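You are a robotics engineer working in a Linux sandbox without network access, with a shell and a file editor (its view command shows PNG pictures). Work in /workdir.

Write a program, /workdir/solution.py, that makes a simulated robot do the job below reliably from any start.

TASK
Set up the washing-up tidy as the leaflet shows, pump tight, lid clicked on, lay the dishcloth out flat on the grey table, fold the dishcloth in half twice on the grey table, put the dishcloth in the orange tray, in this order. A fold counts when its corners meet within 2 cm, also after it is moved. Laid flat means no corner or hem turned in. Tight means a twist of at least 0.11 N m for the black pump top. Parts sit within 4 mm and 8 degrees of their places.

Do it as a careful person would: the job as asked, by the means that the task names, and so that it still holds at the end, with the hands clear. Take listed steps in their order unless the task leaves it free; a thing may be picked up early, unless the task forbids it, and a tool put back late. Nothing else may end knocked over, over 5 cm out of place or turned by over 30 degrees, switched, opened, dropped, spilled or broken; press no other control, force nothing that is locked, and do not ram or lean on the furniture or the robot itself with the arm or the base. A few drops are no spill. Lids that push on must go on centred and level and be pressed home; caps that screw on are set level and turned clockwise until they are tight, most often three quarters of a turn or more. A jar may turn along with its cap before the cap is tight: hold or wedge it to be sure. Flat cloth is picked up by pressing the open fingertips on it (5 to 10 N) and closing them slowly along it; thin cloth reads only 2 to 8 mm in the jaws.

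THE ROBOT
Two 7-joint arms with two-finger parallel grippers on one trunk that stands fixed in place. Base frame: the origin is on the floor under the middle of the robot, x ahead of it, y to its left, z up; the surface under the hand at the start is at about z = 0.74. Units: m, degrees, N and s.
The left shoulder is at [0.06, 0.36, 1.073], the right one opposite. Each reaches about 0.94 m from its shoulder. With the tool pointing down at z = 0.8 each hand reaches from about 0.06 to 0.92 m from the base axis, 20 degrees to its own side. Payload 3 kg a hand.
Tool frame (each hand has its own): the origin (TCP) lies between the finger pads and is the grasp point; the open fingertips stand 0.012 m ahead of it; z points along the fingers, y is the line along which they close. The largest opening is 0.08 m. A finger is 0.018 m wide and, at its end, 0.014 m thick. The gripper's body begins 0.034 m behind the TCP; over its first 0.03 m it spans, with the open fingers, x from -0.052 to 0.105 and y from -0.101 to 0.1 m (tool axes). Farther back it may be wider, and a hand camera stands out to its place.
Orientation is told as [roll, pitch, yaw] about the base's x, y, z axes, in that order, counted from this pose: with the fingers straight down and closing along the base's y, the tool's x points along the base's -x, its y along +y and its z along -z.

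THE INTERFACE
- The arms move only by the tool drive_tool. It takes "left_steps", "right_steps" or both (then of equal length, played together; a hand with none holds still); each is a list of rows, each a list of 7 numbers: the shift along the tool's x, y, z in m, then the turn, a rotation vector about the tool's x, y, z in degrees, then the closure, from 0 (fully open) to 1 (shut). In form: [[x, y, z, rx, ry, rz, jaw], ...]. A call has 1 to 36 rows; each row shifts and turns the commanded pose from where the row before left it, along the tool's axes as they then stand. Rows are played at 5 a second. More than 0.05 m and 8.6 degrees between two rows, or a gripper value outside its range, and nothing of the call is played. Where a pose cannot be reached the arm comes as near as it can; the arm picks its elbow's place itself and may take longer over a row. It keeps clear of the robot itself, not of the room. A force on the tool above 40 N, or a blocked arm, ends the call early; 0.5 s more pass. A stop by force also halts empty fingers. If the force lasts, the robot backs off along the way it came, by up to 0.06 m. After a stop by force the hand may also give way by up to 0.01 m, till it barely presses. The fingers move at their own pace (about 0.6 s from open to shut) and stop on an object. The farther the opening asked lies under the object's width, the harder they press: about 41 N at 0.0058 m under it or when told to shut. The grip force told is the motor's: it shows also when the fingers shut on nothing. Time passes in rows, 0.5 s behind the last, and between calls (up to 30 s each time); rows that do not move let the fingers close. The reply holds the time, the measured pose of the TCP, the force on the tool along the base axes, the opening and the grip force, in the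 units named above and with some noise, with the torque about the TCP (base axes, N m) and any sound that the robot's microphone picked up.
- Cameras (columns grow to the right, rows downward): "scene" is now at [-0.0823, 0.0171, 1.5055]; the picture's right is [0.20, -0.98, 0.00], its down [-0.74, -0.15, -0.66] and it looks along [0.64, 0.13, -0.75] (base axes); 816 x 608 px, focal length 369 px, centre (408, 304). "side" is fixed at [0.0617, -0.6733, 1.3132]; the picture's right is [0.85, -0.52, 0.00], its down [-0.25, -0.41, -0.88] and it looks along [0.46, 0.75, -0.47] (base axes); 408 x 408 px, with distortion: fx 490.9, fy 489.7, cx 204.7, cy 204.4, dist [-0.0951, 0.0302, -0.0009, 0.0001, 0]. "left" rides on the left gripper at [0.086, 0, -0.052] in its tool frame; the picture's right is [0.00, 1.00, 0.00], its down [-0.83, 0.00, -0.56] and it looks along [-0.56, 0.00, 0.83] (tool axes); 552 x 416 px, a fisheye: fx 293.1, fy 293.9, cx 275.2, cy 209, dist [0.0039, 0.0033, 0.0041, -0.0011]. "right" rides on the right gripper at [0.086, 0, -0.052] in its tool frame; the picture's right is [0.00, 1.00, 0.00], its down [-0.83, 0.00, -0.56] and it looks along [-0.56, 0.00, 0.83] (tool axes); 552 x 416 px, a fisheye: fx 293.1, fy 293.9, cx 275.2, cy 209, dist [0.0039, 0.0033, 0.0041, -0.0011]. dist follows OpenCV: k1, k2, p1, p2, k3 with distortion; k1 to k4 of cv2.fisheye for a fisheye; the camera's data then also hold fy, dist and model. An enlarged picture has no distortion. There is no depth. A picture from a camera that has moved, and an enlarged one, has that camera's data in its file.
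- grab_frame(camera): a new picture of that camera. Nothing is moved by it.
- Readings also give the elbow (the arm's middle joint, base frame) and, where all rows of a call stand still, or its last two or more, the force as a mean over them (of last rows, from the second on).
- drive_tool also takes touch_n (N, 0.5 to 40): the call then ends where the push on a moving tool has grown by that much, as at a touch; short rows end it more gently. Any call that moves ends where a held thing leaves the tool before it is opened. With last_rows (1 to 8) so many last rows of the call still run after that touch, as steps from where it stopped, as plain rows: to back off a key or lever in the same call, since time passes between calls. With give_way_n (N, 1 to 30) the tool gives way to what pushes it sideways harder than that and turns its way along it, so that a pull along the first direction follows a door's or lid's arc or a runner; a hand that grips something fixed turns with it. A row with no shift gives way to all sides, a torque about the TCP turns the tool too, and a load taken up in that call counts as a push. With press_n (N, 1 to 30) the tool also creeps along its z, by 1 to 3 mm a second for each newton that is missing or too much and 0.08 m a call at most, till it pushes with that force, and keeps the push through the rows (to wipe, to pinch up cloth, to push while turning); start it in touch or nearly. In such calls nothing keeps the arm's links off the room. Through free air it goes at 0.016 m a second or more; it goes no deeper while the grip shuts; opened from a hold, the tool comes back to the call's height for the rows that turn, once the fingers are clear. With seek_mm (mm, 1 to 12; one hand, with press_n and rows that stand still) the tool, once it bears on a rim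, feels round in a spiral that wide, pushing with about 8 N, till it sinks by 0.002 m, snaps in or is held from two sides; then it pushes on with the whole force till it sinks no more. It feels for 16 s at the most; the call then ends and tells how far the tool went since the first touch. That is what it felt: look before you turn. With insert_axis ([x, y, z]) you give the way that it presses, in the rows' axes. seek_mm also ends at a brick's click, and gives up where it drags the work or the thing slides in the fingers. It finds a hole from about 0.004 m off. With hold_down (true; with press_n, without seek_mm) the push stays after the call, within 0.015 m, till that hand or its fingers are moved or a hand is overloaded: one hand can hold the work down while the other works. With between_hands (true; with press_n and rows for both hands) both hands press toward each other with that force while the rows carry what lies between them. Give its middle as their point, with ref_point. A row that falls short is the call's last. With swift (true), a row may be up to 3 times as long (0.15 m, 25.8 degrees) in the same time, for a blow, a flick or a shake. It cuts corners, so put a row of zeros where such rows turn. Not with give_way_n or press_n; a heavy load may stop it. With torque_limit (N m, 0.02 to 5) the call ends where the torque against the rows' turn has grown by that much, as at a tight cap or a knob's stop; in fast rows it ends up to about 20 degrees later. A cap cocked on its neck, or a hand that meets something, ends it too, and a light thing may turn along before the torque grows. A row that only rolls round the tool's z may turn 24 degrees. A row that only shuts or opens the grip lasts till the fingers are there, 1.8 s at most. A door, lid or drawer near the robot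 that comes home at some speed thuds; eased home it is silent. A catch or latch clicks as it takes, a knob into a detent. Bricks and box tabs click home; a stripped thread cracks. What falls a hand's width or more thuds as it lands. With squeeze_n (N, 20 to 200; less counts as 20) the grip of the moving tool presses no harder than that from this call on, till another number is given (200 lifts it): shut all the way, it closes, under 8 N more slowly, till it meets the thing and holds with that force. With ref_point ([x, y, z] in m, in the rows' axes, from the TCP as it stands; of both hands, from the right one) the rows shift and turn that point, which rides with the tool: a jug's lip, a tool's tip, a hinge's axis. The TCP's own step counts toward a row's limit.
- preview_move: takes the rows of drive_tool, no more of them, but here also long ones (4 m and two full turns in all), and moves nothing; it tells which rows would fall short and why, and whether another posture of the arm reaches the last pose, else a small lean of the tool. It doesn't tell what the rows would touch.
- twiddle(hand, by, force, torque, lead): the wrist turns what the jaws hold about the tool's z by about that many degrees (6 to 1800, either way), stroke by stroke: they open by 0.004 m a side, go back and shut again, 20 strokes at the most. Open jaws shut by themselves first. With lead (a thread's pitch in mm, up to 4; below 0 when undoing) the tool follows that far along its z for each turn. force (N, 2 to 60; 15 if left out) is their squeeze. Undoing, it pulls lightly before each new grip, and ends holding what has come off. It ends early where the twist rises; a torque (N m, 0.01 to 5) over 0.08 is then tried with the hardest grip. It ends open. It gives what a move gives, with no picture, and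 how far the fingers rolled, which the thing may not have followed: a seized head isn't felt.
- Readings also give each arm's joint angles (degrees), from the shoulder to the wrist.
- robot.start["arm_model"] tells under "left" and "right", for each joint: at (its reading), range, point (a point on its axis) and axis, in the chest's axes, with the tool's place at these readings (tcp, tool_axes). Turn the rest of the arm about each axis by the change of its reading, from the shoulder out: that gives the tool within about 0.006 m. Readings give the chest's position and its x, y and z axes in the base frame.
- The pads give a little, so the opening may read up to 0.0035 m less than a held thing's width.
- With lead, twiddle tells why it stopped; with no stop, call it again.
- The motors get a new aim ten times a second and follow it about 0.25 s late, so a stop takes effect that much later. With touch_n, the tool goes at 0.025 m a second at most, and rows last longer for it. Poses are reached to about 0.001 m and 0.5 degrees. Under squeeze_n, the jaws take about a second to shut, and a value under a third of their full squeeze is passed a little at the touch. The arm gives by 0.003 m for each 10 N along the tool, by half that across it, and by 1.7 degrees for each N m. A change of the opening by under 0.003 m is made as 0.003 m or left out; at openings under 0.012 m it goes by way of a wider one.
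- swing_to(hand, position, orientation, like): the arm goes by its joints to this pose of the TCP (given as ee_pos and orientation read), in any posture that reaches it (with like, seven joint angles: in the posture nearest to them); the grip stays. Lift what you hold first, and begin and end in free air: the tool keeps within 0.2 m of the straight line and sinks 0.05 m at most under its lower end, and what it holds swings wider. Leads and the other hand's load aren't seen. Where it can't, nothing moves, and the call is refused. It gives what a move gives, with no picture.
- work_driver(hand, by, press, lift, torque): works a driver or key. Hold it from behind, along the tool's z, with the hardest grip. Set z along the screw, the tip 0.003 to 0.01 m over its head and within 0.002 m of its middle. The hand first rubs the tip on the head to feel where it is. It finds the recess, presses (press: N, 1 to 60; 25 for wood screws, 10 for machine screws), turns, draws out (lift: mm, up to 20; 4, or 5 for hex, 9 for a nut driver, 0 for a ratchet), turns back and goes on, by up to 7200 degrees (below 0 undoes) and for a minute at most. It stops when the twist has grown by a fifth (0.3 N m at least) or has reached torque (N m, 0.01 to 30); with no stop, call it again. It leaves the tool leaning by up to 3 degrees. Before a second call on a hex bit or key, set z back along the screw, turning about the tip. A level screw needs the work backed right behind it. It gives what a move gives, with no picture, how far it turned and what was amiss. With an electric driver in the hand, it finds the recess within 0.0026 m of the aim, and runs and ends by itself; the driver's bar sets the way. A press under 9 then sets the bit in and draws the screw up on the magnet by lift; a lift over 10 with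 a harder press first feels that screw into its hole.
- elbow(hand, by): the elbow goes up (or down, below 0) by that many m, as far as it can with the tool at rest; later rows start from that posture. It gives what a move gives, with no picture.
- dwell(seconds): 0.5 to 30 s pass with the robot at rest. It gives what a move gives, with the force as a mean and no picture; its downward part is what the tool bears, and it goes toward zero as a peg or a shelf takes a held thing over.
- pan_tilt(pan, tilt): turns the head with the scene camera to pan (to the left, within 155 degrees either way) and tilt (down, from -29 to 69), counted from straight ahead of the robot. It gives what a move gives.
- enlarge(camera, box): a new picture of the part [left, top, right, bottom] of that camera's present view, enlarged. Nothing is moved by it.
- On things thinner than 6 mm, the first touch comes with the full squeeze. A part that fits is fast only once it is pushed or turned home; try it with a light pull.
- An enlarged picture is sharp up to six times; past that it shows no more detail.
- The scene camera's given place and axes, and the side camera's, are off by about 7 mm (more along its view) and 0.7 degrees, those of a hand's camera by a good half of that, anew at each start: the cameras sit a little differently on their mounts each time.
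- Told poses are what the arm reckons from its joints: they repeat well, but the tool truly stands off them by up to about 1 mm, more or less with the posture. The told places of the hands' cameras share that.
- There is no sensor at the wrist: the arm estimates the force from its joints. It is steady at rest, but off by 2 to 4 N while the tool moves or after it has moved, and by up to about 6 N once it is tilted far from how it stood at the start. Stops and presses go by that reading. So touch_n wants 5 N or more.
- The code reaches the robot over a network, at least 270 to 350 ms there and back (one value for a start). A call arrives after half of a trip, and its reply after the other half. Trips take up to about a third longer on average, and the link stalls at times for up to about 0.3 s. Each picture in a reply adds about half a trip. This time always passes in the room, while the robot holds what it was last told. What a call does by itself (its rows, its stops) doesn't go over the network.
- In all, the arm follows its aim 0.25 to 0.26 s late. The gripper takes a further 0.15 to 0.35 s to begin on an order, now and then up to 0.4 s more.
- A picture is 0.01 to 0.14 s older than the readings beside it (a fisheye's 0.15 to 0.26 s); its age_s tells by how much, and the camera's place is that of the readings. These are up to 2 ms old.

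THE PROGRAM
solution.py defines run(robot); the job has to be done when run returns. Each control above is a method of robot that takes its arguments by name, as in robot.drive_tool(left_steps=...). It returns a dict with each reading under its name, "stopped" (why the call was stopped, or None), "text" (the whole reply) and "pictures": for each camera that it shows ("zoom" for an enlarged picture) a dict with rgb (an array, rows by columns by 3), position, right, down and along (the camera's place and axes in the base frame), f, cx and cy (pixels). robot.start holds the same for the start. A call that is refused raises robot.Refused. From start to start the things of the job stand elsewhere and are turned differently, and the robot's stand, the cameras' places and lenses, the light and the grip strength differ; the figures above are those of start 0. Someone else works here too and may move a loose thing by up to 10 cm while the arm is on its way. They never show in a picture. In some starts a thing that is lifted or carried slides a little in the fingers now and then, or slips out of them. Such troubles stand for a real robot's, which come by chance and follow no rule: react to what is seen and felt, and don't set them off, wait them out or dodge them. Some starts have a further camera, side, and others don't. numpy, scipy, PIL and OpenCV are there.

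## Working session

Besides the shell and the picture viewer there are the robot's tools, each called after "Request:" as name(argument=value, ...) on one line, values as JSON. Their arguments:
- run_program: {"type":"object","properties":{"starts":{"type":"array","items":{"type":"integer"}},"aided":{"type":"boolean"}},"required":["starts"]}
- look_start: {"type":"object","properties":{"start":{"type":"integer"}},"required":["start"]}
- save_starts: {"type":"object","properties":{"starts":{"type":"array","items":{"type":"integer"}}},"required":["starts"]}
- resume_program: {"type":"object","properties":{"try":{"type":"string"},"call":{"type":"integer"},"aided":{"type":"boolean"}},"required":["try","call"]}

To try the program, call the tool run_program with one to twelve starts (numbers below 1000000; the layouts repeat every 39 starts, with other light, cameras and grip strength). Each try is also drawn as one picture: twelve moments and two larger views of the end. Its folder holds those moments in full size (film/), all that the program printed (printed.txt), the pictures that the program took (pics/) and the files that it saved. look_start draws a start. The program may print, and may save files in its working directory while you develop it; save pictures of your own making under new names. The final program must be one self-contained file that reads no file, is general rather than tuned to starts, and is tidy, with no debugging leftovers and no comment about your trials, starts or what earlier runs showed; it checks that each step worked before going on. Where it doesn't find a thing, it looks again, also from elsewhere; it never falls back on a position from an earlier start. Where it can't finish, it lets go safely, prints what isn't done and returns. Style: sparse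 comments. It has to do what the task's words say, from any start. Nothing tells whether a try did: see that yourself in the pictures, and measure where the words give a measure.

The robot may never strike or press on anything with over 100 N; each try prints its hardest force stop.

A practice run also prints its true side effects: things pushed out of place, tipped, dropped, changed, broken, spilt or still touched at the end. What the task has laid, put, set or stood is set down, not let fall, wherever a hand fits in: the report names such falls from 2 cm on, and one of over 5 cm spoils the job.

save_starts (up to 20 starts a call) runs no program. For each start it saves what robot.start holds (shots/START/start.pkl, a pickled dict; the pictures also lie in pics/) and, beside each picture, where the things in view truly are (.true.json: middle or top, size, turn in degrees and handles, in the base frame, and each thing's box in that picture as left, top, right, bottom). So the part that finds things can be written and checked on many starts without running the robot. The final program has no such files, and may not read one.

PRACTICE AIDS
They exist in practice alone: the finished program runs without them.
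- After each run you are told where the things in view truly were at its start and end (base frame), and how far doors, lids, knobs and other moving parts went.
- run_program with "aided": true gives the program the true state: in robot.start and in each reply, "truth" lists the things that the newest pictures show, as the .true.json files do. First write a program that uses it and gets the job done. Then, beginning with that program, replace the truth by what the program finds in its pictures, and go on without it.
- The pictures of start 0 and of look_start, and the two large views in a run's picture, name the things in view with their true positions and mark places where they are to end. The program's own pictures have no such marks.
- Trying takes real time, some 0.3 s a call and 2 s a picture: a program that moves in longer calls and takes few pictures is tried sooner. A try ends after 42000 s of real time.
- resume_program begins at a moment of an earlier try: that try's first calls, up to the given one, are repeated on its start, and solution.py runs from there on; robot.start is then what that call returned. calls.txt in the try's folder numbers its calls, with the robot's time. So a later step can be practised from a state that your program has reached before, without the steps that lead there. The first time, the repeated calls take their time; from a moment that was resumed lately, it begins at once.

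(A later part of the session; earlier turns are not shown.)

```bash
cd /workdir; cat src/g_laundry.py
```

```text
# ---------------------------------------------------------------- the dishcloth

# How to pinch a corner: how far inside it, at what angle to its bisector, and from what opening.
Nip = namedtuple('Nip', 'depth angle opening')
NIPS = [Nip(0.031, 90, 0.046), Nip(0.02, 0, 0.036), Nip(0.026, 90, 0.056)]
FLIPS = (-90, 90)
HEM_GRIP, CORNER_GRIP = 0.018, 0.026


def pressing(pos, closing, gap):
    return [Mark(pos + 0.034 * UP, closing, 0, gap, 0.025), Mark(pos + 0.0135 * UP, closing, 0, gap, 0.005)]


def pinching(pos, closing, gap):
    way = pressing(pos, closing, gap)
    return way + [way[1]._replace(gap=0.014, pace=0.0023), way[1]._replace(gap=0, pace=0.03), Mark(pos + 0.03 * UP, closing, 0, 0, 0.01)]


def stroking(corner, inward, closing):
    """Skims outward over a corner, which turns back what stands up there, and pats it down."""
    way = [(0.1, 0.05, 0.04), (0.095, 0.02, 0.015), (0.06, 0.0175, 0.015), (0.012, 0.0175, 0.01), (0.012, 0.013, 0.002), (0.012, 0.05, 0.02)]
    return [Mark(corner + inset * inward + height * UP, closing, 0, 0, pace) for inset, height, pace in way]


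def dropping(pos, closing, side):
    low = at_height(pos, TABLE + 0.024)
    return [Mark(low, closing, 0, gap, 0.01) for gap in (0, 0.014, 0.046)] + [Mark(low + (0.02, 0.02 * side, 0.09), closing, 0, 0.046, 0.02)]


def scooping(tip, front, depth, tilt):
    """The lower finger goes under cloth that overhangs the table, turns it up and waits there for the other finger."""
    sine, cosine, overhang = np.sin(np.radians(tilt)), np.cos(np.radians(tilt)), front - tip[0]
    outside, under, top = -overhang - 0.008, min(depth * sine + 0.002 - 0.87 * overhang, -0.003), depth + 0.004 - overhang
    sunk = min(0.027, 0.078 * sine - 0.014)
    fingertip = [(outside, 0.025, 0.078, 0.025), (outside, -sunk, 0.078, 0.012), (under, -sunk, 0.078, 0.012), (under, -0.01, 0.078, 0.005),
                 (0.6 * under + 0.4 * top, 0.002, 0.078, 0.005), (top, 0.014, 0.06, 0.005), (top, 0.014, 0.014, 0.005), (top, 0.014, 0, 0.03)]
    return [Mark(vec(front + x, tip[1], TABLE + z) + gap / 2 * vec(cosine, 0, sine) - 0.012 * vec(sine, 0, -cosine), 0, tilt, gap, pace)
            for x, z, gap, pace in fingertip]


def landing(goal, tilt, side):
    """Lays a scooped hem down on `goal` and sweeps the rear finger over it."""
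    end = goal + (0.012 * np.sin(np.radians(tilt)) - 0.028, 0, 0.028)
    return [Mark(end, 0, -tilt, gap, 0.015) for gap in (0, 0.014, 0.022)] + [
        Mark(end + (0.04, 0, 0.004), 0, -0.8 * tilt, 0.022, 0.012), Mark(end + (0.04, 0.02 * side, 0.08), 0, -0.3 * tilt, 0.022, 0.02)]


def paging(tip, goal, tilt, end_tilt):
    """Carries a scooped hem over to the far one like a page."""
    arc = [(0.14, 0.25, tilt), (0.325, 0.375, 0.6 * tilt), (0.5, 0.41, 0), (0.675, 0.36, -0.6 * end_tilt), (0.81, 0.24, -end_tilt)]
    return [Mark(tip + share * (goal - tip) + height * norm(goal - tip) * UP, 0, angle, 0, 0.02) for share, height, angle in arc]


def stowing(start, goal, turn, tilt, end_tilt):
    """Lifts the packet by its corner and trails it down so that this corner ends on `goal`."""
    lifted, over = start + (0.13, 0, 0.22), goal + 0.21 * heading(turn) + 0.25 * UP
    way = [Mark(start + (0.04, 0, 0.08), 0, tilt, 0, 0.025)] + [Mark(lifted + s * (over - lifted), s * turn, 15, 0, 0.025) for s in (0, 0.5, 1)]
    trail = [(0.2, 0.2, 0), (0.13, 0.14, 0), (0.07, 0.085, 0), (0.024, 0.04, 0), (0.024, 0.04, 0.014), (0.024, 0.042, 0.026),
             (-0.02, 0.055, 0.026), (-0.02, 0.12, 0.026)]
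    return way + [Mark(goal + reach * heading(turn) + height * UP, turn, end_tilt, gap, 0.015) for reach, height, gap in trail]


class Laundry:
    """Lays the dishcloth flat, folds it and puts it in the tray, which is slid out of the way meanwhile."""

    def __init__(self, body, room, eyes):
        self.body, self.room, self.eyes, self.crew = body, room, eyes, Crew(body, room)
        self.front, self.near = room.front, min(room.front + 0.027, 0.46)
        self.lane = np.clip(room.wall - 0.609, -0.025, 0.02 if self.front > 0.27 else 0.005)
        self.middle = vec(self.front + 0.2, self.lane, TABLE)
        self.centre = room.cloth[:, :3].mean(0)
        # A table close to the robot leaves less room for a tilted hand.
        self.tilt, self.overhang, self.behind = (35, 0.019, 0.05) if self.front > 0.27 else (20, 0.013, 0.035)
        self.home, self.rounds = None, iter(range(45))

    def work(self):
        self.home = self.eyes.find_tray()
        for attempt in range(3):
            try:
                self.make_room()
                quad = self.lay_flat()
                for step in (self.fold, self.fold, self.stow):
                    quad = np.roll(self.check_shape(self.insist(step, quad)), 1, 0)
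                tray = self.room.things['tray']
                if (np.abs((quad - tray.pos) @ tray.axes) > np.array(BOXES['tray']) / 2).any():
                    raise Trouble('the dishcloth is not in the tray')
                return
            except Trouble as trouble:
                log('TROUBLE', trouble)  #DEV
                self.withdraw()
                if attempt == 2:
                    self.move_tray(self.home)
                    raise trouble

    def insist(self, step, quad):
        """Repeats a step that fails, for as long as the cloth keeps its shape."""
        self.quad = quad
        for _ in range(3):
            try:
                return step(self.quad)
            except Trouble as trouble:
                log('TROUBLE', trouble)  #DEV
                self.withdraw()
                seen = self.look()
                if self.pull_in(seen):
                    seen = self.look()
                self.quad = matched(seen.quad(), self.quad)
                if np.abs(sides_of(self.quad) - sides_of(quad)).max() > 0.01:
                    raise trouble
        raise Trouble('the dishcloth cannot be gripped')

    def withdraw(self):
        """Lowers what is still held over the table, lets go and lifts the hands."""
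        holding = [hand for hand in self.crew.hands if hand.jaw == 1 and hand.gap > 0.001 and hand.pos[2] > TABLE + 0.06]
        if holding:
            self.body.play({hand: hand.path(vec(self.front + 0.27, hand.pos[1], TABLE + 0.05), step=1, count=20) for hand in holding})
        for hand in self.crew.hands:
            if hand.pos[2] < TABLE + 0.06 or hand in holding:
                hand.set_gap(max(hand.gap, 0.03))
                hand.move(at_height(hand.pos, max(hand.pos[2], TABLE + 0.1)))

    def look(self):
        seen = self.eyes.find_cloth(at_height(self.centre, TABLE))
        self.centre = at_height(seen.centre, TABLE)
        return seen

    def make_room(self):
        """Gets the cloth off the tray and the tray to the back of the table."""
        parked = upright((min(self.front + 0.55, 0.94), self.room.wall - 0.789, TABLE), 90)
        for _ in range(3):
            seen, tray = self.look(), self.room.things['tray']
            inside = solids_of('tray', tray)[0](seen.grid[seen.mask > 0] + 0.008 * UP) < -0.004
            if inside.mean() < 0.003:
                break
            if inside.mean() > 0.25:
                self.drag_out(self.centre + 0.004 * UP)
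            else:
                self.slide(self.centre, self.centre + 0.08 * LEFT)
        self.move_tray(parked)

    def move_tray(self, goal):
        """Slides the tray by its near rim, sideways at the front of the table and lengthwise along the counter."""
        crew, hand = self.crew, self.body.right
        for _ in range(5):
            tray = self.eyes.find_tray()
            ahead = [max((sign * pose.axes[:, 1] for sign in (1, -1)), key=lambda a: a[0]) for pose in (tray, goal)]
            (start, end), yaws = (pose.pos - 0.1185 * a + 0.02 * UP for pose, a in zip((tray, goal), ahead)), bearing(np.array(ahead))
            if norm(tray.pos - goal.pos) < 0.012 and abs(yaws[1] - yaws[0]) < 6:
                return
            back = int(end[0] > start[0])
            bend = vec(min(start[0], end[0]), (start, end)[back][1], end[2]), yaws[back]
            way = lambda pos, yaw: [
                Mark(start + 0.03 * UP, yaws[0], 0, 0.03, 0.025), Mark(start, yaws[0], 0, 0.03, 0.01), Mark(start, yaws[0], 0, 0, 0.03),
                Mark(*bend, 0, 0, 0.02), Mark(pos, yaw, 0, 0, 0.025), Mark(pos, yaw, 0, 0.03, 0.03), Mark(pos + 0.1 * UP, yaw, 0, 0.03, 0.03)]
            courses = [Course(cost + abs(lean) / 10, steps_of(hand, way(*stop), flip, lean), stop)
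                       for cost, stop in ((0, (end, yaws[1])), (8, bend)) for flip in FLIPS for lean in (0, -8, 8, -16, 16)]
            plan = crew.alone(lambda _: courses, 'tray', hands=[hand])
            crew.arrive(plan)
            if crew.perform(plan, 1, 2, touch_n=8) or crew.perform(plan, 2, 3) or hand.gap < 0.001:
                crew.back_out(plan)
            else:
                crew.perform(plan, 3)
                pos, yaw = plan[hand].tag
                self.room.things['tray'] = upright(at_height(pos, TABLE) + 0.1185 * heading(yaw), yaw + 90)
        raise Trouble('the tray does not go where it should')

    def slide(self, start, end, turn=0.0, gap=0.07):
        """Drags the cloth under the fingertips."""
        def courses(hand):
            way = lambda closing: pressing(start, closing, gap) + [
                Mark(start + share * (end - start) + height * UP, closing + share * turn, 0, gap, 0.012)
                for share, height in ((0.33, 0.0135), (0.67, 0.0135), (1, 0.0135), (1, 0.07))]
            return [Course(0, steps_of(hand, way(closing), 90), closing) for closing in range(-180, 180, 30)]

        log('SLIDE', start[:2].round(3), end[:2].round(3), round(turn)); mark(start, end)  #DEV
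        plan = self.crew.alone(courses)
        self.crew.arrive(plan)
        self.crew.bear(plan, 4, None)
        self.centre = self.centre + (end - start) * (gap > 0)

    def pull_in(self, seen):
        """Slides the cloth onto the table if it hangs over the edge; gives whether it did."""
        overhangs = seen.edge[:, 0].min() < self.front + 0.003
        if overhangs:
            start = vec(max(self.centre[0], self.front + 0.04), self.centre[1:])
            self.slide(start, start + 0.05 * AHEAD)
        return overhangs

    def drag_out(self, pos):
        """Picks the cloth up with one hand and trails it over the free part of the table."""
        stops = [pos + 0.3 * UP, self.middle + (-0.1, 0, 0.33), self.middle + (0.13, 0, 0.04)]

        def courses(hand):
            way = lambda closing: pinching(pos, closing, 0.056) + [Mark(p, closing, 0, 0, 0.03) for p in stops] + dropping(stops[-1], closing, 0)
            return [Course(0, steps_of(hand, way(closing), 90), closing) for closing in range(-180, 180, 30)]

        log('DRAG OUT'); mark(pos, text='drag out')  #DEV
        plan = self.crew.alone(courses, 'tray')
        self.crew.arrive(plan)
        self.crew.bear(plan, 8, 4)
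        self.crew.check_grip(plan, 0.0012, 0.03)
        self.crew.perform(plan, 4)
        self.centre = self.middle

    def lay_flat(self):
        """Spreads the cloth by two corners, then turns it over and smooths it till it is quite flat."""
        tugs, misses, shares, smoothed, swivelled, passes = 0, 0, [], False, False, 0.9
        for _ in self.rounds:
            seen = self.look()
            try:
                if self.pull_in(seen):
                    continue
                if seen.share > 0.95 and not smoothed:
                    smoothed = True
                    self.smooth(seen.quad(), (2, 1), (3, 0))
                    continue
                flat = shares and seen.share > 0.9 and seen.flaw() < passes
                if flat and sides_of(seen.quad())[0] < CLOTH.mean():
                    return seen.quad()
                gaining = len(shares) < (4 if seen.share > 0.9 else 2) or seen.share > max(shares) + 0.03
                if flat or not gaining and not swivelled and seen.share > 0.75:
                    shares, smoothed, swivelled = [0] if flat else [], False, True
                    self.swivel(seen.quad())
                elif gaining and seen.share > 0.55 and np.diff(seen.near_side()) > 0.19:
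                    shares, smoothed, passes = shares + [seen.share], False, max(passes + 0.1 * (seen.share > 0.9), 1)
                    self.turn_over(seen)
                elif seen.share < 0.45 and tugs < 2 and self.tug(seen):
                    tugs += 1
                else:
                    self.spread(seen, misses)
                    tugs, misses, shares, smoothed, swivelled = 0, 0, [], False, False
            except Trouble as trouble:
                log('TROUBLE', trouble)  #DEV
                tugs, misses = 0, misses + 1
                self.withdraw()
        raise Trouble('the dishcloth does not lie flat')

    def swivel(self, quad):
        """Gives the cloth a quarter turn, with the hands on two opposite corners if they can."""
        centre, end = quad.mean(0), self.middle + 0.02 * AHEAD
        log('SWIVEL'); mark(text='swivel')  #DEV
        for quarter, corners in ((90, quad[[3, 1]]), (-90, quad[[0, 2]])):
            turn = quarter + 90 - bearing(quad[0] - quad[1])

            def courses(hand):
                arm = 0.65 * (corners[int(hand.side < 0)] - centre)
                way = lambda closing: pressing(centre + arm, closing, 0.03) + [
                    Mark(centre + min(2 * s, 1) * (end - centre) + spin(s * turn * UP) @ arm + height * UP, closing + s * turn, 0, 0.03, 0.012)
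                    for s, height in [(n / 8, 0.0135) for n in range(1, 9)] + [(1, 0.07)]]
                return [Course(0, steps_of(hand, way(closing), 90), closing) for closing in range(-180, 180, 30)]

            try:
                plan = self.crew.together(courses)
            except Trouble:
                continue
            self.crew.arrive(plan)
            self.centre = end
            return self.crew.bear(plan, 4, None)
        self.slide(centre, end, 90)

    def smooth(self, quad, *groups):
        inward = unit(unit(np.roll(quad, 1, 0) - quad) + unit(np.roll(quad, -1, 0) - quad))
        log('SMOOTH'); mark(text='smooth')  #DEV
        for group in groups:
            way = lambda closing: sum((stroking(quad[i], inward[i], closing) for i in group), [])
            plan = self.crew.alone(lambda hand: [Course(0, steps_of(hand, way(closing), 90), closing) for closing in range(-180, 180, 30)])
            self.crew.arrive(plan)
            self.crew.perform(plan, 1)

    def tug(self, seen):
        """Draws out the less clear end of the likeliest hem; gives whether there was need."""
        for first, second in seen.hems()[:1]:
            tip, chord = max(first, second, key=lambda tip: tip.misfit), first.pos - second.pos
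            start = at_height(tip.pos, TABLE) + 0.016 * heading(tip.inward)
            end = start + 0.06 * unit(unit(start - self.centre) + 0.5 * unit(np.cross(chord, UP)))
            if (tip.misfit > 0.2 or norm(chord) < 0.17) and min(start[0], end[0]) > self.front + 0.03:
                log('TUG %.2f %.2f' % (first.misfit, second.misfit)); mark(first.pos, second.pos, text='tug')  #DEV
                try:
                    self.slide(start, end, gap=0)
                except Trouble:
                    return False
                return True
        return False

    def laying(self, y, drop):
        """Places for a held hem, from which what hangs below it is drawn over the table's edge onto its top."""
        back, end = self.front - self.behind, self.near + drop
        ramp = np.linspace((back, y, TABLE + drop - 0.045), (end - 0.04, y, TABLE + 0.051), 5)
        return [vec(back, y, TABLE + drop + 0.05), *ramp, vec(end, y, TABLE + 0.036)]

    def spread(self, seen, misses):
        """Hangs the cloth from the likeliest hem and lays it down."""
        hems = [hem for hem in seen.hems() if min(tip.pos[0] for tip in hem) > self.front + 0.008][:3]
        first = misses // len(NIPS) % max(len(hems), 1)
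        for tips in hems[first:] + hems[:first]:
            for away in (True, False):
                ends = tips if away else tips[::-1]
                if abs(wrap(90 - bearing(ends[0].pos - ends[1].pos))) < 115:
                    try:
                        plan, steps = self.plan_spread(dict(zip(self.crew.hands, ends)), NIPS[misses % len(NIPS)], away)
                    except Trouble:
                        continue
                    log('SPREAD', 'away' if away else 'toward', ['%.2f' % t.misfit for t in ends], 'nip', misses % 3); mark(*(t.pos for t in ends), text='spread')  #DEV
                    return self.hang_and_lay(plan, steps, 0.0065 + 0.0007 * misses)
            if self.present(*tips):
                return
        tip = min(seen.tips(), key=lambda tip: tip.misfit, default=None)
        self.drag_out(at_height(tip.pos, TABLE) + 0.03 * heading(tip.inward) if tip and misses % 2 == 0 else self.centre)

    def present(self, left, right):
        """Slides the cloth so that these tips lie side by side at its back; gives whether there was need."""
        turn, end = wrap(90 - bearing(left.pos - right.pos)), self.middle + 0.02 * AHEAD
        end[1] -= (spin(turn * UP) @ ((left.pos + right.pos) / 2 - self.centre))[1]
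        needed = abs(turn) > 20 or norm(end - self.centre) > 0.05
        if needed:
            self.slide(self.centre, end, np.clip(turn, -90, 90))
        return needed

    def plan_spread(self, tips, nip, away):
        """Gives a plan, and a function for its steps once the span between the hands is known."""
        places = {hand: at_height(tip.pos, TABLE) + nip.depth * heading(tip.inward) for hand, tip in tips.items()}
        bar = places[self.body.left] - places[self.body.right]
        swing, low = wrap(90 - bearing(bar)), places[self.body.right] + bar / 2 + 0.07 * UP
        top = vec(np.clip(low[0] - 0.1 * away, max(self.front + 0.1, 0.42), 0.62), self.lane, TABLE + 0.37)

        def steps(hand, style, span, drop=0.305):
            (flip, skew, lean, end_lean), inward = style, tips[hand].inward
            start, arm = inward + nip.angle + skew, hand.side * unit(bar) * max(0.46 * norm(bar), 0.1)
            turn = swing + wrap((180 + 45 * hand.side if away else -45 * hand.side) - inward - swing) - skew
            way = pinching(places[hand], start, nip.opening)
            way += [Mark(low + s * (top - low) + spin(s * swing * UP) @ arm, start + s * turn, 0, 0, 0.045 if s else 0.01) for s in np.linspace(0, 1, 7)]
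            way += [Mark(top + hand.side * span / 2 * LEFT, start + turn, 0, 0, 0.0035)]
            way += [Mark(pos, start + turn, 0, 0, 0.03) for pos in self.laying(self.lane + hand.side * span / 2, drop)]
            way += dropping(way[-1].pos, start + turn, hand.side)
            return steps_of(hand, way, flip, np.interp(range(len(way)), [5, 11], [lean, end_lean]))

        leans = [(0, 0), (0, -15), (0, 15), (-15, 0), (15, 0), (-15, -15), (15, 15), (-25, -15), (25, 15)]
        styles = [(flip, skew, *lean) for flip in FLIPS for skew in (0, -20, 20) for lean in leans]
        courses = lambda hand: [Course(abs(s[1]) / 15 + abs(s[2]) / 15 + abs(s[3]) / 30, steps(hand, s, 0.196) + steps(hand, s, 0.28, 0.25)[12:], s)
                                for s in styles]
        return self.crew.together(courses), steps

    def hang_and_lay(self, plan, steps, thickest):
        crew, (left, right) = self.crew, self.crew.hands
        crew.arrive(plan)
        crew.bear(plan, 8, 4)
        crew.check_grip(plan, 0.0012, thickest)
        crew.perform(plan, 4, 5)
        if crew.perform(plan, 5, 6, **({'touch_n': 7} if norm(left.pos - right.pos) < 0.2 else {})):
            crew.back_out(plan)
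            raise Trouble('the two grips are too close along the cloth')
        crew.perform(plan, 6, 12)
        if min(left.gap, right.gap) > 0.0008 and norm(left.pos - right.pos) < 0.32:
            crew.play({hand: steps(hand, course.tag, 0.33)[12:13] for hand, course in plan.items()}, touch_n=5)
        span = max(norm(left.pos - right.pos) - 0.004, 0.196)
        log('   SPAN %.3f' % span, left.gap, right.gap)  #DEV
        crew.play({hand: steps(hand, course.tag, span, CLOTH[int(span < 0.26)] - 0.025)[13:] for hand, course in plan.items()})
        self.centre = self.middle

    def offer(self, quad, count, y, overhang):
        """Slides the cloth till its first one or two corners hang over the table's edge; gives its corners."""
        goal = vec(self.front - overhang, y, TABLE)
        for _ in range(4):
            turn = -bearing(quad[2] - quad[0] if count == 1 else np.cross(quad[0] - quad[1], UP))
            centre, point = quad.mean(0), quad[:count].mean(0)
            told_offer(quad, count, goal)  #DEV
            if np.abs(quad[:count, 0] - goal[0]).max() < 0.006 and abs(point[1] - y) < 0.015 and abs(turn) < 8:
                return quad
            end = goal + spin(turn * UP) @ (centre - point)
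            self.slide(centre, end + 0.003 * unit(end - centre), turn)
            meant = end + (quad - centre) @ spin(turn * UP).T
            self.quad = quad = matched(self.look().quad(), meant)
            # What droops shows less overhang than it has.
            droops = quad[:count, 0] < self.front - 0.003
            quad[:count, 0] = np.where(droops, np.minimum(quad, meant)[:count, 0], quad[:count, 0])
        raise Trouble('the dishcloth does not slide to the edge of the table')

    def scoop(self, plan, least):
        crew = self.crew
        crew.arrive(plan)
        if crew.perform(plan, 1, 3, touch_n=10):
            crew.back_out(plan)
            raise Trouble('a finger has met something at the edge of the table')
        crew.perform(plan, 3, 8)
        crew.check_grip(plan, least, 0.012)

    def carry_hem(self, courses):
        """Scoops with both hands and goes on, by a new plan if an arm has put its elbow elsewhere."""
        plan = self.crew.together(courses)
        self.scoop(plan, 0.0012)
        if all(abs(hand.q[2] - course.station.q[2]) < 20 for hand, course in plan.items()):
            return self.crew.perform(plan, 8)
        log('   REPLAN')  #DEV
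        rest = lambda hand: [c._replace(steps=c.steps[8:]) for c in courses(hand) if c.tag[0] == plan[hand].tag[0]]
        self.crew.perform(self.crew.together(rest, from_here=True), 0)

    def hem_courses(self, hand, tip, goal, arc, care=0.0):
        """Courses that scoop the hem at `tip`, follow arc(end tilt) and land it on `goal`."""
        ways = {tilt: scooping(tip, self.front, HEM_GRIP, self.tilt) + arc(tilt) + landing(goal, tilt, hand.side) for tilt in (25, 12, 0)}
        leans = [(lean, lean - hand.side * more) for lean in (0, -9, 9, -17, 17, -25, 25) for more in (0, 11)]
        return [Course(np.abs(lean).sum() / 30 + care * abs(lean[0]) + (25 - tilt) / 10, steps_of(hand, way, flip, np.interp(range(len(way)), [9, 11], lean)), (flip, lean, tilt))
                for tilt, way in ways.items() for flip in FLIPS for lean in leans]

    def turn_over(self, seen):
        """Hangs the cloth from its near hem and lays it down again."""
        quad = seen.quad()
        reach, length = seen.near_side() + (0.025, -0.025), CLOTH[int(sides_of(quad)[0] < 0.295)]
        log('TURN OVER', reach.round(3), length); mark(text='turn over')  #DEV
        quad = self.offer(quad, 2, self.lane, self.overhang)
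        tips = dict(zip(self.crew.hands, quad[0] + reach[:, None] * unit(quad[1] - quad[0])))

        def courses(hand):
            stops = self.laying(tips[hand][1], length - 0.023)[:-1]
            arc = lambda tilt: [Mark(tips[hand] + (0.035, 0, 0.14), 0, self.tilt / 2, 0, 0.025)] + [
                Mark(pos, 0, -share * tilt, 0, 0.03) for pos, share in zip(stops, (0, 0, 0.2, 0.5, 0.8, 1))]
            return self.hem_courses(hand, tips[hand], vec(self.near + length, tips[hand][1], TABLE), arc)

        self.carry_hem(courses)
        self.centre = self.middle

    def fold(self, quad):
        """Folds the side from the first to the second corner onto the one opposite; gives where the corners should then be."""
        log('FOLD'); mark(text='fold')  #DEV
        quad = self.offer(quad, 2, self.lane, self.overhang)
        near, far, half = quad[:2], quad[:1:-1], max(sides_of(quad)[0] / 2 - 0.025, 0.065)
        allowance, layers, loose = (vec(0.004, 0.001, 0), 2, (2, 3)) if half > 0.09 else (vec(0, 0.004, 0), 4, (3,))

        def courses(hand):
            tip = near.mean(0) + hand.side * half * unit(near[0] - near[1])
            goal = far.mean(0) + hand.side * (half + 0.002) * unit(far[0] - far[1]) + allowance
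            return self.hem_courses(hand, tip, goal, lambda tilt: paging(tip, goal, self.tilt, tilt), 0.1)

        self.carry_hem(courses)
        folded = np.vstack([(near + far) / 2, quad[2:]])
        with suppress(Trouble):
            self.smooth(folded + 0.0011 * layers * UP, loose)
        return folded

    def check_shape(self, model):
        """The cloth's corners, if it has the model's shape."""
        self.centre = model.mean(0)
        seen = self.look()
        quad = matched(seen.quad(), model)
        errors = sides_of(quad) - sides_of(model)
        log('   SHAPE sides', np.round(sides_of(quad) * 1000), 'errors', np.round(errors * 1000), 'moved', np.round((quad - model)[:, :2] * 1000).tolist(), 'fill %.2f' % (seen.share * CLOTH.prod() / np.prod(sides_of(quad)) ** 0.5))  #DEV
        if np.abs(errors).max() > 0.018:
            raise Trouble('the corners of the dishcloth do not meet')
        return quad

    def stow(self, quad):
        """Takes the packet by its first corner, where all four of the cloth's lie, and lays it in the tray."""
        log('STOW'); mark(text='stow')  #DEV
        shape = (quad - quad[0]) @ spin(-bearing(quad[2] - quad[0]) * UP).T
        others = solids_of('tray', self.home) + self.room.solids('cloth', 'tray')[1:]
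        ys = self.lane + np.arange(-0.04, 0.2, 0.01)
        rooms = np.array([clearance(others, balls(np.linspace(shape, np.roll(shape, 1, 0), 8).reshape(-1, 3) + (self.front - 0.027, y, TABLE + 0.01))) for y in ys])
        quad = self.offer(quad, 1, ys[np.minimum(rooms, 0.04).argmax()], 0.008 + self.overhang)
        self.move_tray(self.home)
        tray, sides = self.room.things['tray'], quad[[1, 3]] - quad[0]
        turns = [wrap(bearing(sign * tray.axes[:, 1]) - bearing(max(sides, key=norm))) for sign in (1, -1)]
        models = {turn: tray.pos + (quad - quad.mean(0)) @ spin(turn * UP).T for turn in turns}
        starts = {tilt: scooping(quad[0], self.front, CORNER_GRIP, tilt) for tilt in (self.tilt, self.tilt - 5)}
        ways = [(abs(turn) / 90 + (self.tilt - tilt) / 3 + (35 - end_tilt) / 10, start + stowing(start[-1].pos, models[turn][0], turn, tilt, end_tilt), turn)
                for turn in turns for tilt, start in starts.items() for end_tilt in (35, 20, 5)]
        plan = self.crew.alone(lambda hand: [Course(cost + abs(lean) / 15, steps_of(hand, way, flip, np.interp(range(len(way)), [8, 11], [0, lean])), turn)
                                             for cost, way, turn in ways for flip in FLIPS for lean in (0, -12, 12, -24, 24)], 'tray')
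        self.scoop(plan, 0.0035)
        self.crew.perform(plan, 8)
        return models[next(iter(plan.values())).tag]
```

```bash
cd /workdir; cat src/g_courses.py src/e_sheet.py
```

```text
# ---------------------------------------------------------------- courses for one hand or both

# A way is a list of marks; the jaws close along the bearing `closing`, and `pace` is the length of a row.
Mark = namedtuple('Mark', 'pos closing tilt gap pace')
Step = namedtuple('Step', 'pos axes gap pace')
Course = namedtuple('Course', 'cost steps tag station', defaults=[None, None])
AWKWARD = 19


def steps_of(hand, way, flip, lean=0.0):
    """The fingertips tilt toward the closing bearing and lean to its left; high up, they also lean to keep the wrist in easy reach."""
    pos, closing, tilt, gap, pace = (np.array(column, float) for column in zip(*way))
    ahead, height = heading(closing), pos[:, 2] - TABLE
    axes = spin(tilt[:, None] * np.cross(ahead, UP)) @ spin((lean * ahead.T).T) @ spin((closing + flip)[:, None] * UP) @ tool_axes(0)
    wrist = pos - 0.207 * axes[..., 2] - hand.chain.points[0]
    far = np.clip(norm(wrist) - 0.755, 0, 0.1) * np.clip((height - 0.05) / 0.05, 0, 1)
    near = np.clip(0.28 - wrist[:, 0], 0, 0.11) * np.clip((height - 0.08) / 0.12, 0, 1)
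    ease = far[:, None] * unit(np.cross(wrist, UP)) + near[:, None] * LEFT
    return list(map(Step, pos, spin(300 * ease * (gap == 0)[:, None]) @ axes, gap, pace))


def refined(pos, axes):
    """Paths (first index) with poses put in so that no step is long, and where the given poses now are."""
    more, given = [(pos[0], axes[0])], [0]
    for i in range(len(pos) - 1):
        shift, turn = pos[i + 1] - pos[i], spin_of(axes[i + 1] @ np.swapaxes(axes[i], -1, -2))
        count = int(np.ceil(max(norm(shift).max() / 0.05, norm(turn).max() / 12) - 0.001))
        more += [(pos[i] + n / count * shift, spin(n / count * turn) @ axes[i]) for n in range(1, count + 1)]
        given.append(len(more) - 1)
    return *map(np.array, zip(*more)), np.array(given)


class Crew:
    """Chooses among courses and plays them. A plan gives a course for each hand that takes part."""

    def __init__(self, body, room):
        self.body, self.room, self.hands = body, room, (body.left, body.right)

    def rank(self, hand, courses, without, from_here=False):
        """The courses that the arm follows best, their costs, and the room that they take at each step."""
        level, *solids = self.room.solids('cloth', *without)
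        options = [(c.steps[0].pos, c.steps[0].axes, c.cost, n) for n, c in enumerate(courses)]
        if from_here:
            stations = [Station(cost, hand.pos, hand.axes, hand.pos, hand.q, None, n) for *_, cost, n in options]
        else:
            stations = hand.stations(options, [level] + solids, courses[0].steps[0].gap, 0.05, alone=True, keep=len(options))
        if not stations:
            raise Trouble(f'the {hand.name} hand cannot get there')
        poses = [[(s.above, s.axes)] + courses[s.tag].steps for s in stations]
        pos, axes, given = refined(*(np.array([[pose[i] for pose in row] for row in poses]).swapaxes(0, 1) for i in range(2)))
        q, fine = hand.chain.follow(np.array([s.q for s in stations]), pos, axes)
        cost = (np.array([s.cost for s in stations]) + np.maximum(20 - hand.chain.leeway(q).min(0), 0) / 10
                + np.maximum(50 - q[..., 3].min(0), 0) / 6 + np.maximum(10 - np.abs(q[..., 5]).min(0), 0) / 3 + 40 * ~fine.all(0))
        order = np.argsort(cost)
        keep = order[np.sort(np.unique([stations[i].tag for i in order], return_index=True)[1])][:48]
        q, pos, axes = q[:, keep], pos[:, keep], axes[:, keep]
        table = box(vec(self.room.front + 0.5, 0, TABLE - 0.1), (1, 2, 0.2))
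        fingers = np.array([carried(finger_spheres(step.gap), pos[i], axes[i]) for step, i in zip(courses[0].steps, given[1:])])
        room = np.vstack([clearance(solids + [table], hand.chain.spheres(q)) / 2, clearance(solids + [table], carried(PALM, pos, axes)),
                          clearance(solids, fingers)]).min(0)
        ranked = [courses[stations[i].tag]._replace(station=stations[i]) for i in keep]
        return ranked, cost[keep] + crowding(room) + 40 * (room < 0.003), hand.hull(q[given])

    def together(self, courses, from_here=False):
        """The cheapest plan for both hands, from a function that lists a hand's courses."""
        (lefts, left_costs, left_hulls), (rights, right_costs, right_hulls) = (self.rank(hand, courses(hand), (), from_here) for hand in self.hands)
        apart = np.array([separation(left_hulls[:, i, None], right_hulls).min(0) for i in range(len(lefts))])
        costs = left_costs[:, None] + right_costs + crowding(apart / 2) + 40 * (apart < 0.004)
        i, j = np.unravel_index(costs.argmin(), costs.shape)
        log('   PLAN both %.1f' % costs[i, j], lefts[i].tag, rights[j].tag, 'apart %.3f' % apart[i, j])  #DEV
        if costs[i, j] > AWKWARD:
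            raise Trouble('the hands cannot do that together')
        return dict(zip(self.hands, (lefts[i], rights[j])))

    def alone(self, courses, *without, hands=None):
        best = AWKWARD, None
        for hand in hands or self.hands:
            try:
                ranked, costs, _ = self.rank(hand, courses(hand), without)
            except Trouble:
                continue
            if costs.min() < best[0]:
                best = costs.min(), {hand: ranked[costs.argmin()]}
        if not best[1]:
            raise Trouble('neither hand can do that')
        log('   PLAN %s %.1f' % (next(iter(best[1])).name, best[0]), next(iter(best[1].values())).tag)  #DEV
        return best[1]

    def arrive(self, plan):
        """The hands come one after the other, a little wide of their places, and then to their first steps."""
        self.body.play({hand: [(*hand.aim, 1 - course.steps[0].gap / OPEN)] for hand, course in plan.items()})
        middle, hands = np.mean([course.station.pos for course in plan.values()], 0), list(plan)[::-1]
        hands[0].other.park(self.room.solids())
        for hand in hands:
            station = plan[hand].station
            places = station.above + np.array([0.04, 0.08, 0.12, 0.16])[:, None] * (unit(at_height(station.pos - middle, 0)) + UP / 2)
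            postures, fine = hand.chain.follow(station.q, places, [station.axes] * len(places))
            fine &= clearance(self.room.solids(), hand.hull(postures)) > 0.01
            hand.swing([station._replace(above=p, q=q) for p, q in zip(places[fine], postures[fine])] + [station], self.room.solids())
        self.play({hand: [c.steps[0]._replace(pos=c.station.above), c.steps[0]] for hand, c in plan.items()})

    def play(self, steps, **options):
        """Gives whether a touch has ended the steps; where the cloth slips out, they go on."""
        paths = {hand: [(*hand.aim, hand.jaw)] for hand in steps}
        for goals in zip(*steps.values()):
            goals = dict(zip(steps, goals))
            count = max(max(len(hand.path(goal.pos, goal.axes, goal.pace, 8.0, start=paths[hand][-1])),
                            abs(OPEN * (1 - paths[hand][-1][2]) - goal.gap) / (2 * goal.pace)) for hand, goal in goals.items())
            for hand, goal in goals.items():
                poses = hand.path(goal.pos, goal.axes, 1, 180, round(count), paths[hand][-1])
                jaws = np.linspace(paths[hand][-1][2], 1 - goal.gap / OPEN, len(poses) + 1)[1:]
                paths[hand] += [(pos, axes, jaw) for (pos, axes, _), jaw in zip(poses, jaws)]
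        stopped = self.body.play({hand: path[1:] for hand, path in paths.items()}, **options)['stopped'] or ''
        if 'left the tool' in stopped:
            log('   SLIP')  #DEV
            for hand in steps:
                hand.jaw = 1.0
            done = 1 + np.argmin([norm(step.pos - hand.pos) + 10 * step.gap for step in steps[hand]])
            return done < len(steps[hand]) and self.play({hand: rest[done:] for hand, rest in steps.items()}, **options)
        if stopped and 'touch_n' not in options:
            raise Trouble('a hand was stopped: ' + stopped)
        return bool(stopped)

    def perform(self, plan, first, last=None, **options):
        return self.play({hand: course.steps[first:last] for hand, course in plan.items()}, **options)

    def bear(self, plan, force, last):
        """Goes down to the second step till each hand bears with about that force, and on to the last step at that height."""
        rest = {hand: hand.force[2] for hand in plan}
        sinks = {hand: 0.7 * GIVE * force - 0.009 * norm(hand.axes[:2, 2]) for hand in plan}
        lowered = lambda hand, steps: [step._replace(pos=step.pos - sinks[hand] * UP) for step in steps]
        for _ in range(4):
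            self.play({hand: lowered(hand, course.steps[1:2] * 2) for hand, course in plan.items()})
            missing = {hand: force - (hand.force[2] - rest[hand] + (hand.pos[2] - hand.aim.pos[2]) / GIVE) / 2 for hand in plan}
            if max(map(abs, missing.values())) < 0.3 * force + 0.5:
                break
            sinks = {hand: sinks[hand] + GIVE * missing[hand] for hand in plan}
        self.play({hand: lowered(hand, course.steps[2:last]) for hand, course in plan.items()})

    def check_grip(self, plan, least, most):
        """Backs out unless the jaws of each hand are between these openings."""
        if any(hand.gap > most for hand in plan):
            self.body.play({hand: hand.path(count=3) for hand in plan})
        log('   HELD', [hand.gap for hand in plan])  #DEV
        if not all(least < hand.gap < most for hand in plan):
            self.back_out(plan)
            raise Trouble('the grip has missed')

    def back_out(self, plan):
        self.play({hand: [c.steps[0]._replace(pos=pos) for pos in (hand.pos, c.steps[0].pos, c.station.above)] for hand, c in plan.items()})
# ---------------------------------------------------------------- seeing the cloth

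# The cloth's own frame has x along a short hem and y along a long one; corners are numbered anticlockwise.
CLOTH = vec(0.275, 0.33)
CORNERS = np.array([(0, 0), (1, 0), (1, 1), (0, 1)]) * CLOTH
Tip = namedtuple('Tip', 'pos inward fill misfit')


def soft(depth):
    return np.clip(depth / 0.003 + 0.5, 0, 1)


def plaid(points):
    """Greenness of the cloth at points of its own frame: 1 in the checks, 0 beside it."""
    inside = soft(CLOTH / 2 - np.abs(points - CLOTH / 2)).prod(-1)
    check = soft(np.abs(wrap(points - (0.002, 0.0313), vec(0.0346, 0.0341))) - 0.0037).prod(-1)
    return (inside * (0.26 + 0.74 * check)).astype(np.float32)


def patch(number, along, inward):
    """The pattern on a grid that is counted from one of the corners."""
    return plaid(CORNERS[number] + along[:, None, None] * heading(90 * number)[:2] + inward[:, None] * heading(90 * number + 90)[:2])


def sides_of(quad):
    return norm(np.roll(quad, -1, 0) - quad)


def matched(quad, model):
    """The same corners, in the order of the model's."""
    return min((np.roll(quad, n, 0) for n in range(4)), key=lambda q: norm(q - q.mean(0) - model + model.mean(0)).sum())


class Outline:
    """The cloth as seen from above, in a level picture of 1 mm pixels."""
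    STEP = 0.001

    def __init__(self, view, centre):
        self.grid = ground_grid(at_height(centre, TABLE + 0.003), 0.3, self.STEP)
        self.image = view.sample(self.grid)  #DEV
        red, green, blue = np.log(cv2.GaussianBlur(view.sample(self.grid), (0, 0), 0.9) + 6).transpose(2, 0, 1)
        tint, warmth = green - (red + blue) / 2, green - red
        grey = (np.abs(tint - 0.015) < 0.05) & (np.abs(warmth) < 0.25) & (green > 3.5)
        if grey.any():
            tint, warmth = tint - np.median(tint[grey]), warmth - np.median(warmth[grey])
        checks = cv2.morphologyEx(((tint > 0.17) & (warmth > 0.15)).astype(np.uint8), cv2.MORPH_OPEN, disc(1))
        if checks.sum() < 2000:
            raise Trouble('the dishcloth is not in view')
        mask = cv2.dilate(checks, disc(10)) & (tint > 0.05) & (warmth > 0.03)
        mask = cv2.morphologyEx(cv2.morphologyEx(mask, cv2.MORPH_CLOSE, disc(4)), cv2.MORPH_OPEN, disc(2))
        contour = max(cv2.findContours(mask, cv2.RETR_EXTERNAL, cv2.CHAIN_APPROX_NONE)[0], key=cv2.contourArea)
        self.mask = cv2.drawContours(np.zeros_like(mask), [contour], 0, 1, -1)
        self.green = (np.clip(tint / np.median(tint[checks > 0]), 0, 1) * cv2.dilate(self.mask, disc(3))).astype(np.float32)
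        self.index = contour[:, 0, 1], contour[:, 0, 0]
        self.edge = self.grid[self.index]
        self.share = self.mask.sum() * self.STEP ** 2 / CLOTH.prod()
        self.centre = self.grid[self.mask > 0].mean(0)
        self.whole = view.shows(self.edge) and 0 < contour.min() and contour.max() < len(mask) - 1

    def at(self, points):
        pixels = ((self.grid[0, 0] - points) / self.STEP).astype(np.float32)
        return cv2.remap(self.green, pixels[..., 1], pixels[..., 0], cv2.INTER_LINEAR)

    def spheres(self):
        return balls(self.grid[::25, ::25][self.mask[::25, ::25] > 0] + 0.008 * UP, 0.02)

    def corner(self, pos, inward):
        """How unlike a corner of the cloth this place is, and the place and bisector that fit best."""
        line, search = np.arange(-10, 53) * self.STEP, np.arange(-20, 59) * self.STEP
        weight = (1 / (1 + (np.hypot(*np.meshgrid(line, line)) / 0.05) ** 4)).astype(np.float32)
        patches = [patch(number, line, line) for number in range(4)]
        found = []
        for angle in inward + np.arange(-24, 25, 3):
            a, b = heading(angle - 45), heading(angle + 45)
            seen = self.at(pos + search[:, None, None] * a + search[None, :, None] * b)
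            for pattern in patches + [p.T.copy() for p in patches]:
                misfit, _, (j, i), _ = cv2.minMaxLoc(cv2.matchTemplate(seen, pattern, cv2.TM_SQDIFF, mask=weight))
                found.append((np.sqrt(max(misfit, 0) / (weight ** 2).sum()), pos + (search[i] - line[0]) * a + (search[j] - line[0]) * b, angle))
        return min(found, key=lambda f: f[0])

    def tips(self):
        kernel = disc(20).astype(np.float32)
        fill = cv2.filter2D(self.mask.astype(np.float32), -1, kernel / kernel.sum())[self.index]
        tips = []
        for i in np.flatnonzero((fill <= ndimage.minimum_filter1d(fill, 31, mode='wrap')) & (fill < 0.44)):
            pos = self.edge[i]
            if all(norm(pos - tip.pos) > 0.015 for tip in tips):
                inward = bearing(self.grid[(self.mask > 0) & (norm(self.grid - pos) < 0.025)].mean(0) - pos)
                misfit, *fitted = self.corner(pos, inward)
                tips.append(Tip(*(fitted if misfit < 0.2 else (pos, inward)), fill[i], misfit))
        return tips

    def border(self):
        """The outline in even steps, anticlockwise, with its direction and how unlike a hem the cloth is there."""
        smooth = ndimage.gaussian_filter1d(self.edge, 4, axis=0, mode='wrap')
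        smooth = smooth[::1 if np.cross(smooth, np.roll(smooth, -1, 0))[:, 2].sum() > 0 else -1]
        along = np.r_[0, np.cumsum(norm(np.diff(smooth, axis=0)))]
        line = np.stack([np.interp(np.arange(0, along[-1], self.STEP), along, c) for c in smooth.T], -1)
        ahead = unit(ndimage.gaussian_filter1d(line, 7, axis=0, order=1, mode='wrap'))
        strip = line[:, None] + np.arange(-11, 44)[:, None] * self.STEP * np.cross(UP, ahead)[:, None]
        seen = self.at(np.pad(strip, ((20, 19), (0, 0), (0, 0)), mode='wrap'))
        patterns = [patch(number, np.arange(first, first + 40) * self.STEP, np.arange(-6, 38) * self.STEP) for number in range(4) for first in range(100, 134, 2)]
        misfit = np.min([cv2.matchTemplate(seen, pattern, cv2.TM_SQDIFF).min(1) for pattern in patterns], 0)
        return line, ahead, np.sqrt(np.maximum(misfit, 0) / patterns[0].size)

    def hems(self):
        """Pairs of tips, clockwise, that may be the two ends of one hem, the likeliest first."""
        tips, (line, ahead, misfit) = self.tips(), self.border()
        places = np.array([norm(line - tip.pos).argmin() for tip in tips])
        dents = np.maximum(wrap(bearing(ahead) - bearing(np.roll(ahead, -1, 0))), 0) / 100
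        pairs = []
        for first, place in zip(tips, places):
            steps = (places - place) % len(line)
            for second, count in zip(tips, steps):
                if 150 < count < 380 and norm(first.pos - second.pos) > 0.125:
                    arc = np.arange(place + 20, place + count - 20) % len(line)
                    kinks = sum(0.44 - tip.fill for tip, n in zip(tips, steps) if 15 < n < count - 15)
                    ends = np.sort([(tip.misfit, tip.fill) for tip in (first, second)], 0) * [(3, 3), (5, 22)]
                    score = 13 - ends.sum() - 12 * np.minimum(misfit[arc], 0.3).mean() - dents[arc].sum() - 3 * kinks - 0.023 * max(250 - count, 0)
                    pairs.append((score, second, first))
        return [pair[1:] for pair in sorted(pairs, key=lambda pair: -pair[0])]

    def quad(self):
        """Where straight lines fitted to the four sides meet: near left, near right, far right, far left."""
        rect = cv2.boxPoints(cv2.minAreaRect((self.edge[:, :2] * 1000).astype(np.float32))) / 1000
        lines = []
        for a, b in zip(rect, np.roll(rect, -1, 0)):
            along = unit(b - a)
            out = vec(along[1], -along[0])
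            s, d = (self.edge[:, :2] - a) @ along / norm(b - a), (self.edge[:, :2] - a) @ out
            side = (s > 0.15) & (s < 0.85) & (np.abs(d) < 0.04)
            slope, offset = np.polyfit(s[side], d[side], 1) if side.sum() > 20 else (0, 0)
            lines.append((a + offset * out, b - a + slope * out))
        quad = np.array([vec(p + u * np.linalg.solve(np.c_[u, -v], q - p)[0], TABLE) for (p, u), (q, v) in zip(lines, lines[1:] + lines[:1])])
        quad = quad[np.argsort(bearing(quad - quad.mean(0)))]
        return np.roll(quad, -(np.roll(quad, -1, 0) - quad)[:, 1].argmin(), 0)

    def near_side(self):
        """The quad, narrowed to where its near side really is straight."""
        quad = self.quad()
        along = unit(quad[1] - quad[0])
        offsets = self.edge - quad[0]
        reach = (offsets @ along)[np.abs(offsets @ np.cross(UP, along)) < 0.008]
        return np.clip([reach.min(initial=1), reach.max(initial=0)], 0, sides_of(quad)[0])

    def flaw(self):
        """The worst of the signs that the cloth is not flat, each as a share of what passes."""
        quad, (line, _, misfit) = self.quad(), self.border()
        inward = bearing(unit(np.roll(quad, 1, 0) - quad) + unit(np.roll(quad, -1, 0) - quad))
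        signs = [(1 - self.share) / 0.05, np.abs(np.sort(sides_of(quad)) - np.repeat(CLOTH, 2)).max() / 0.008,
                 misfit[norm(line[:, None] - quad).min(1) > 0.035].max() / 0.23, *(self.corner(*c)[0] / 0.15 for c in zip(quad, inward))]
        log('   flaws', np.round(signs, 2), np.round(sides_of(quad) * 1000))  #DEV
        return max(signs)
```

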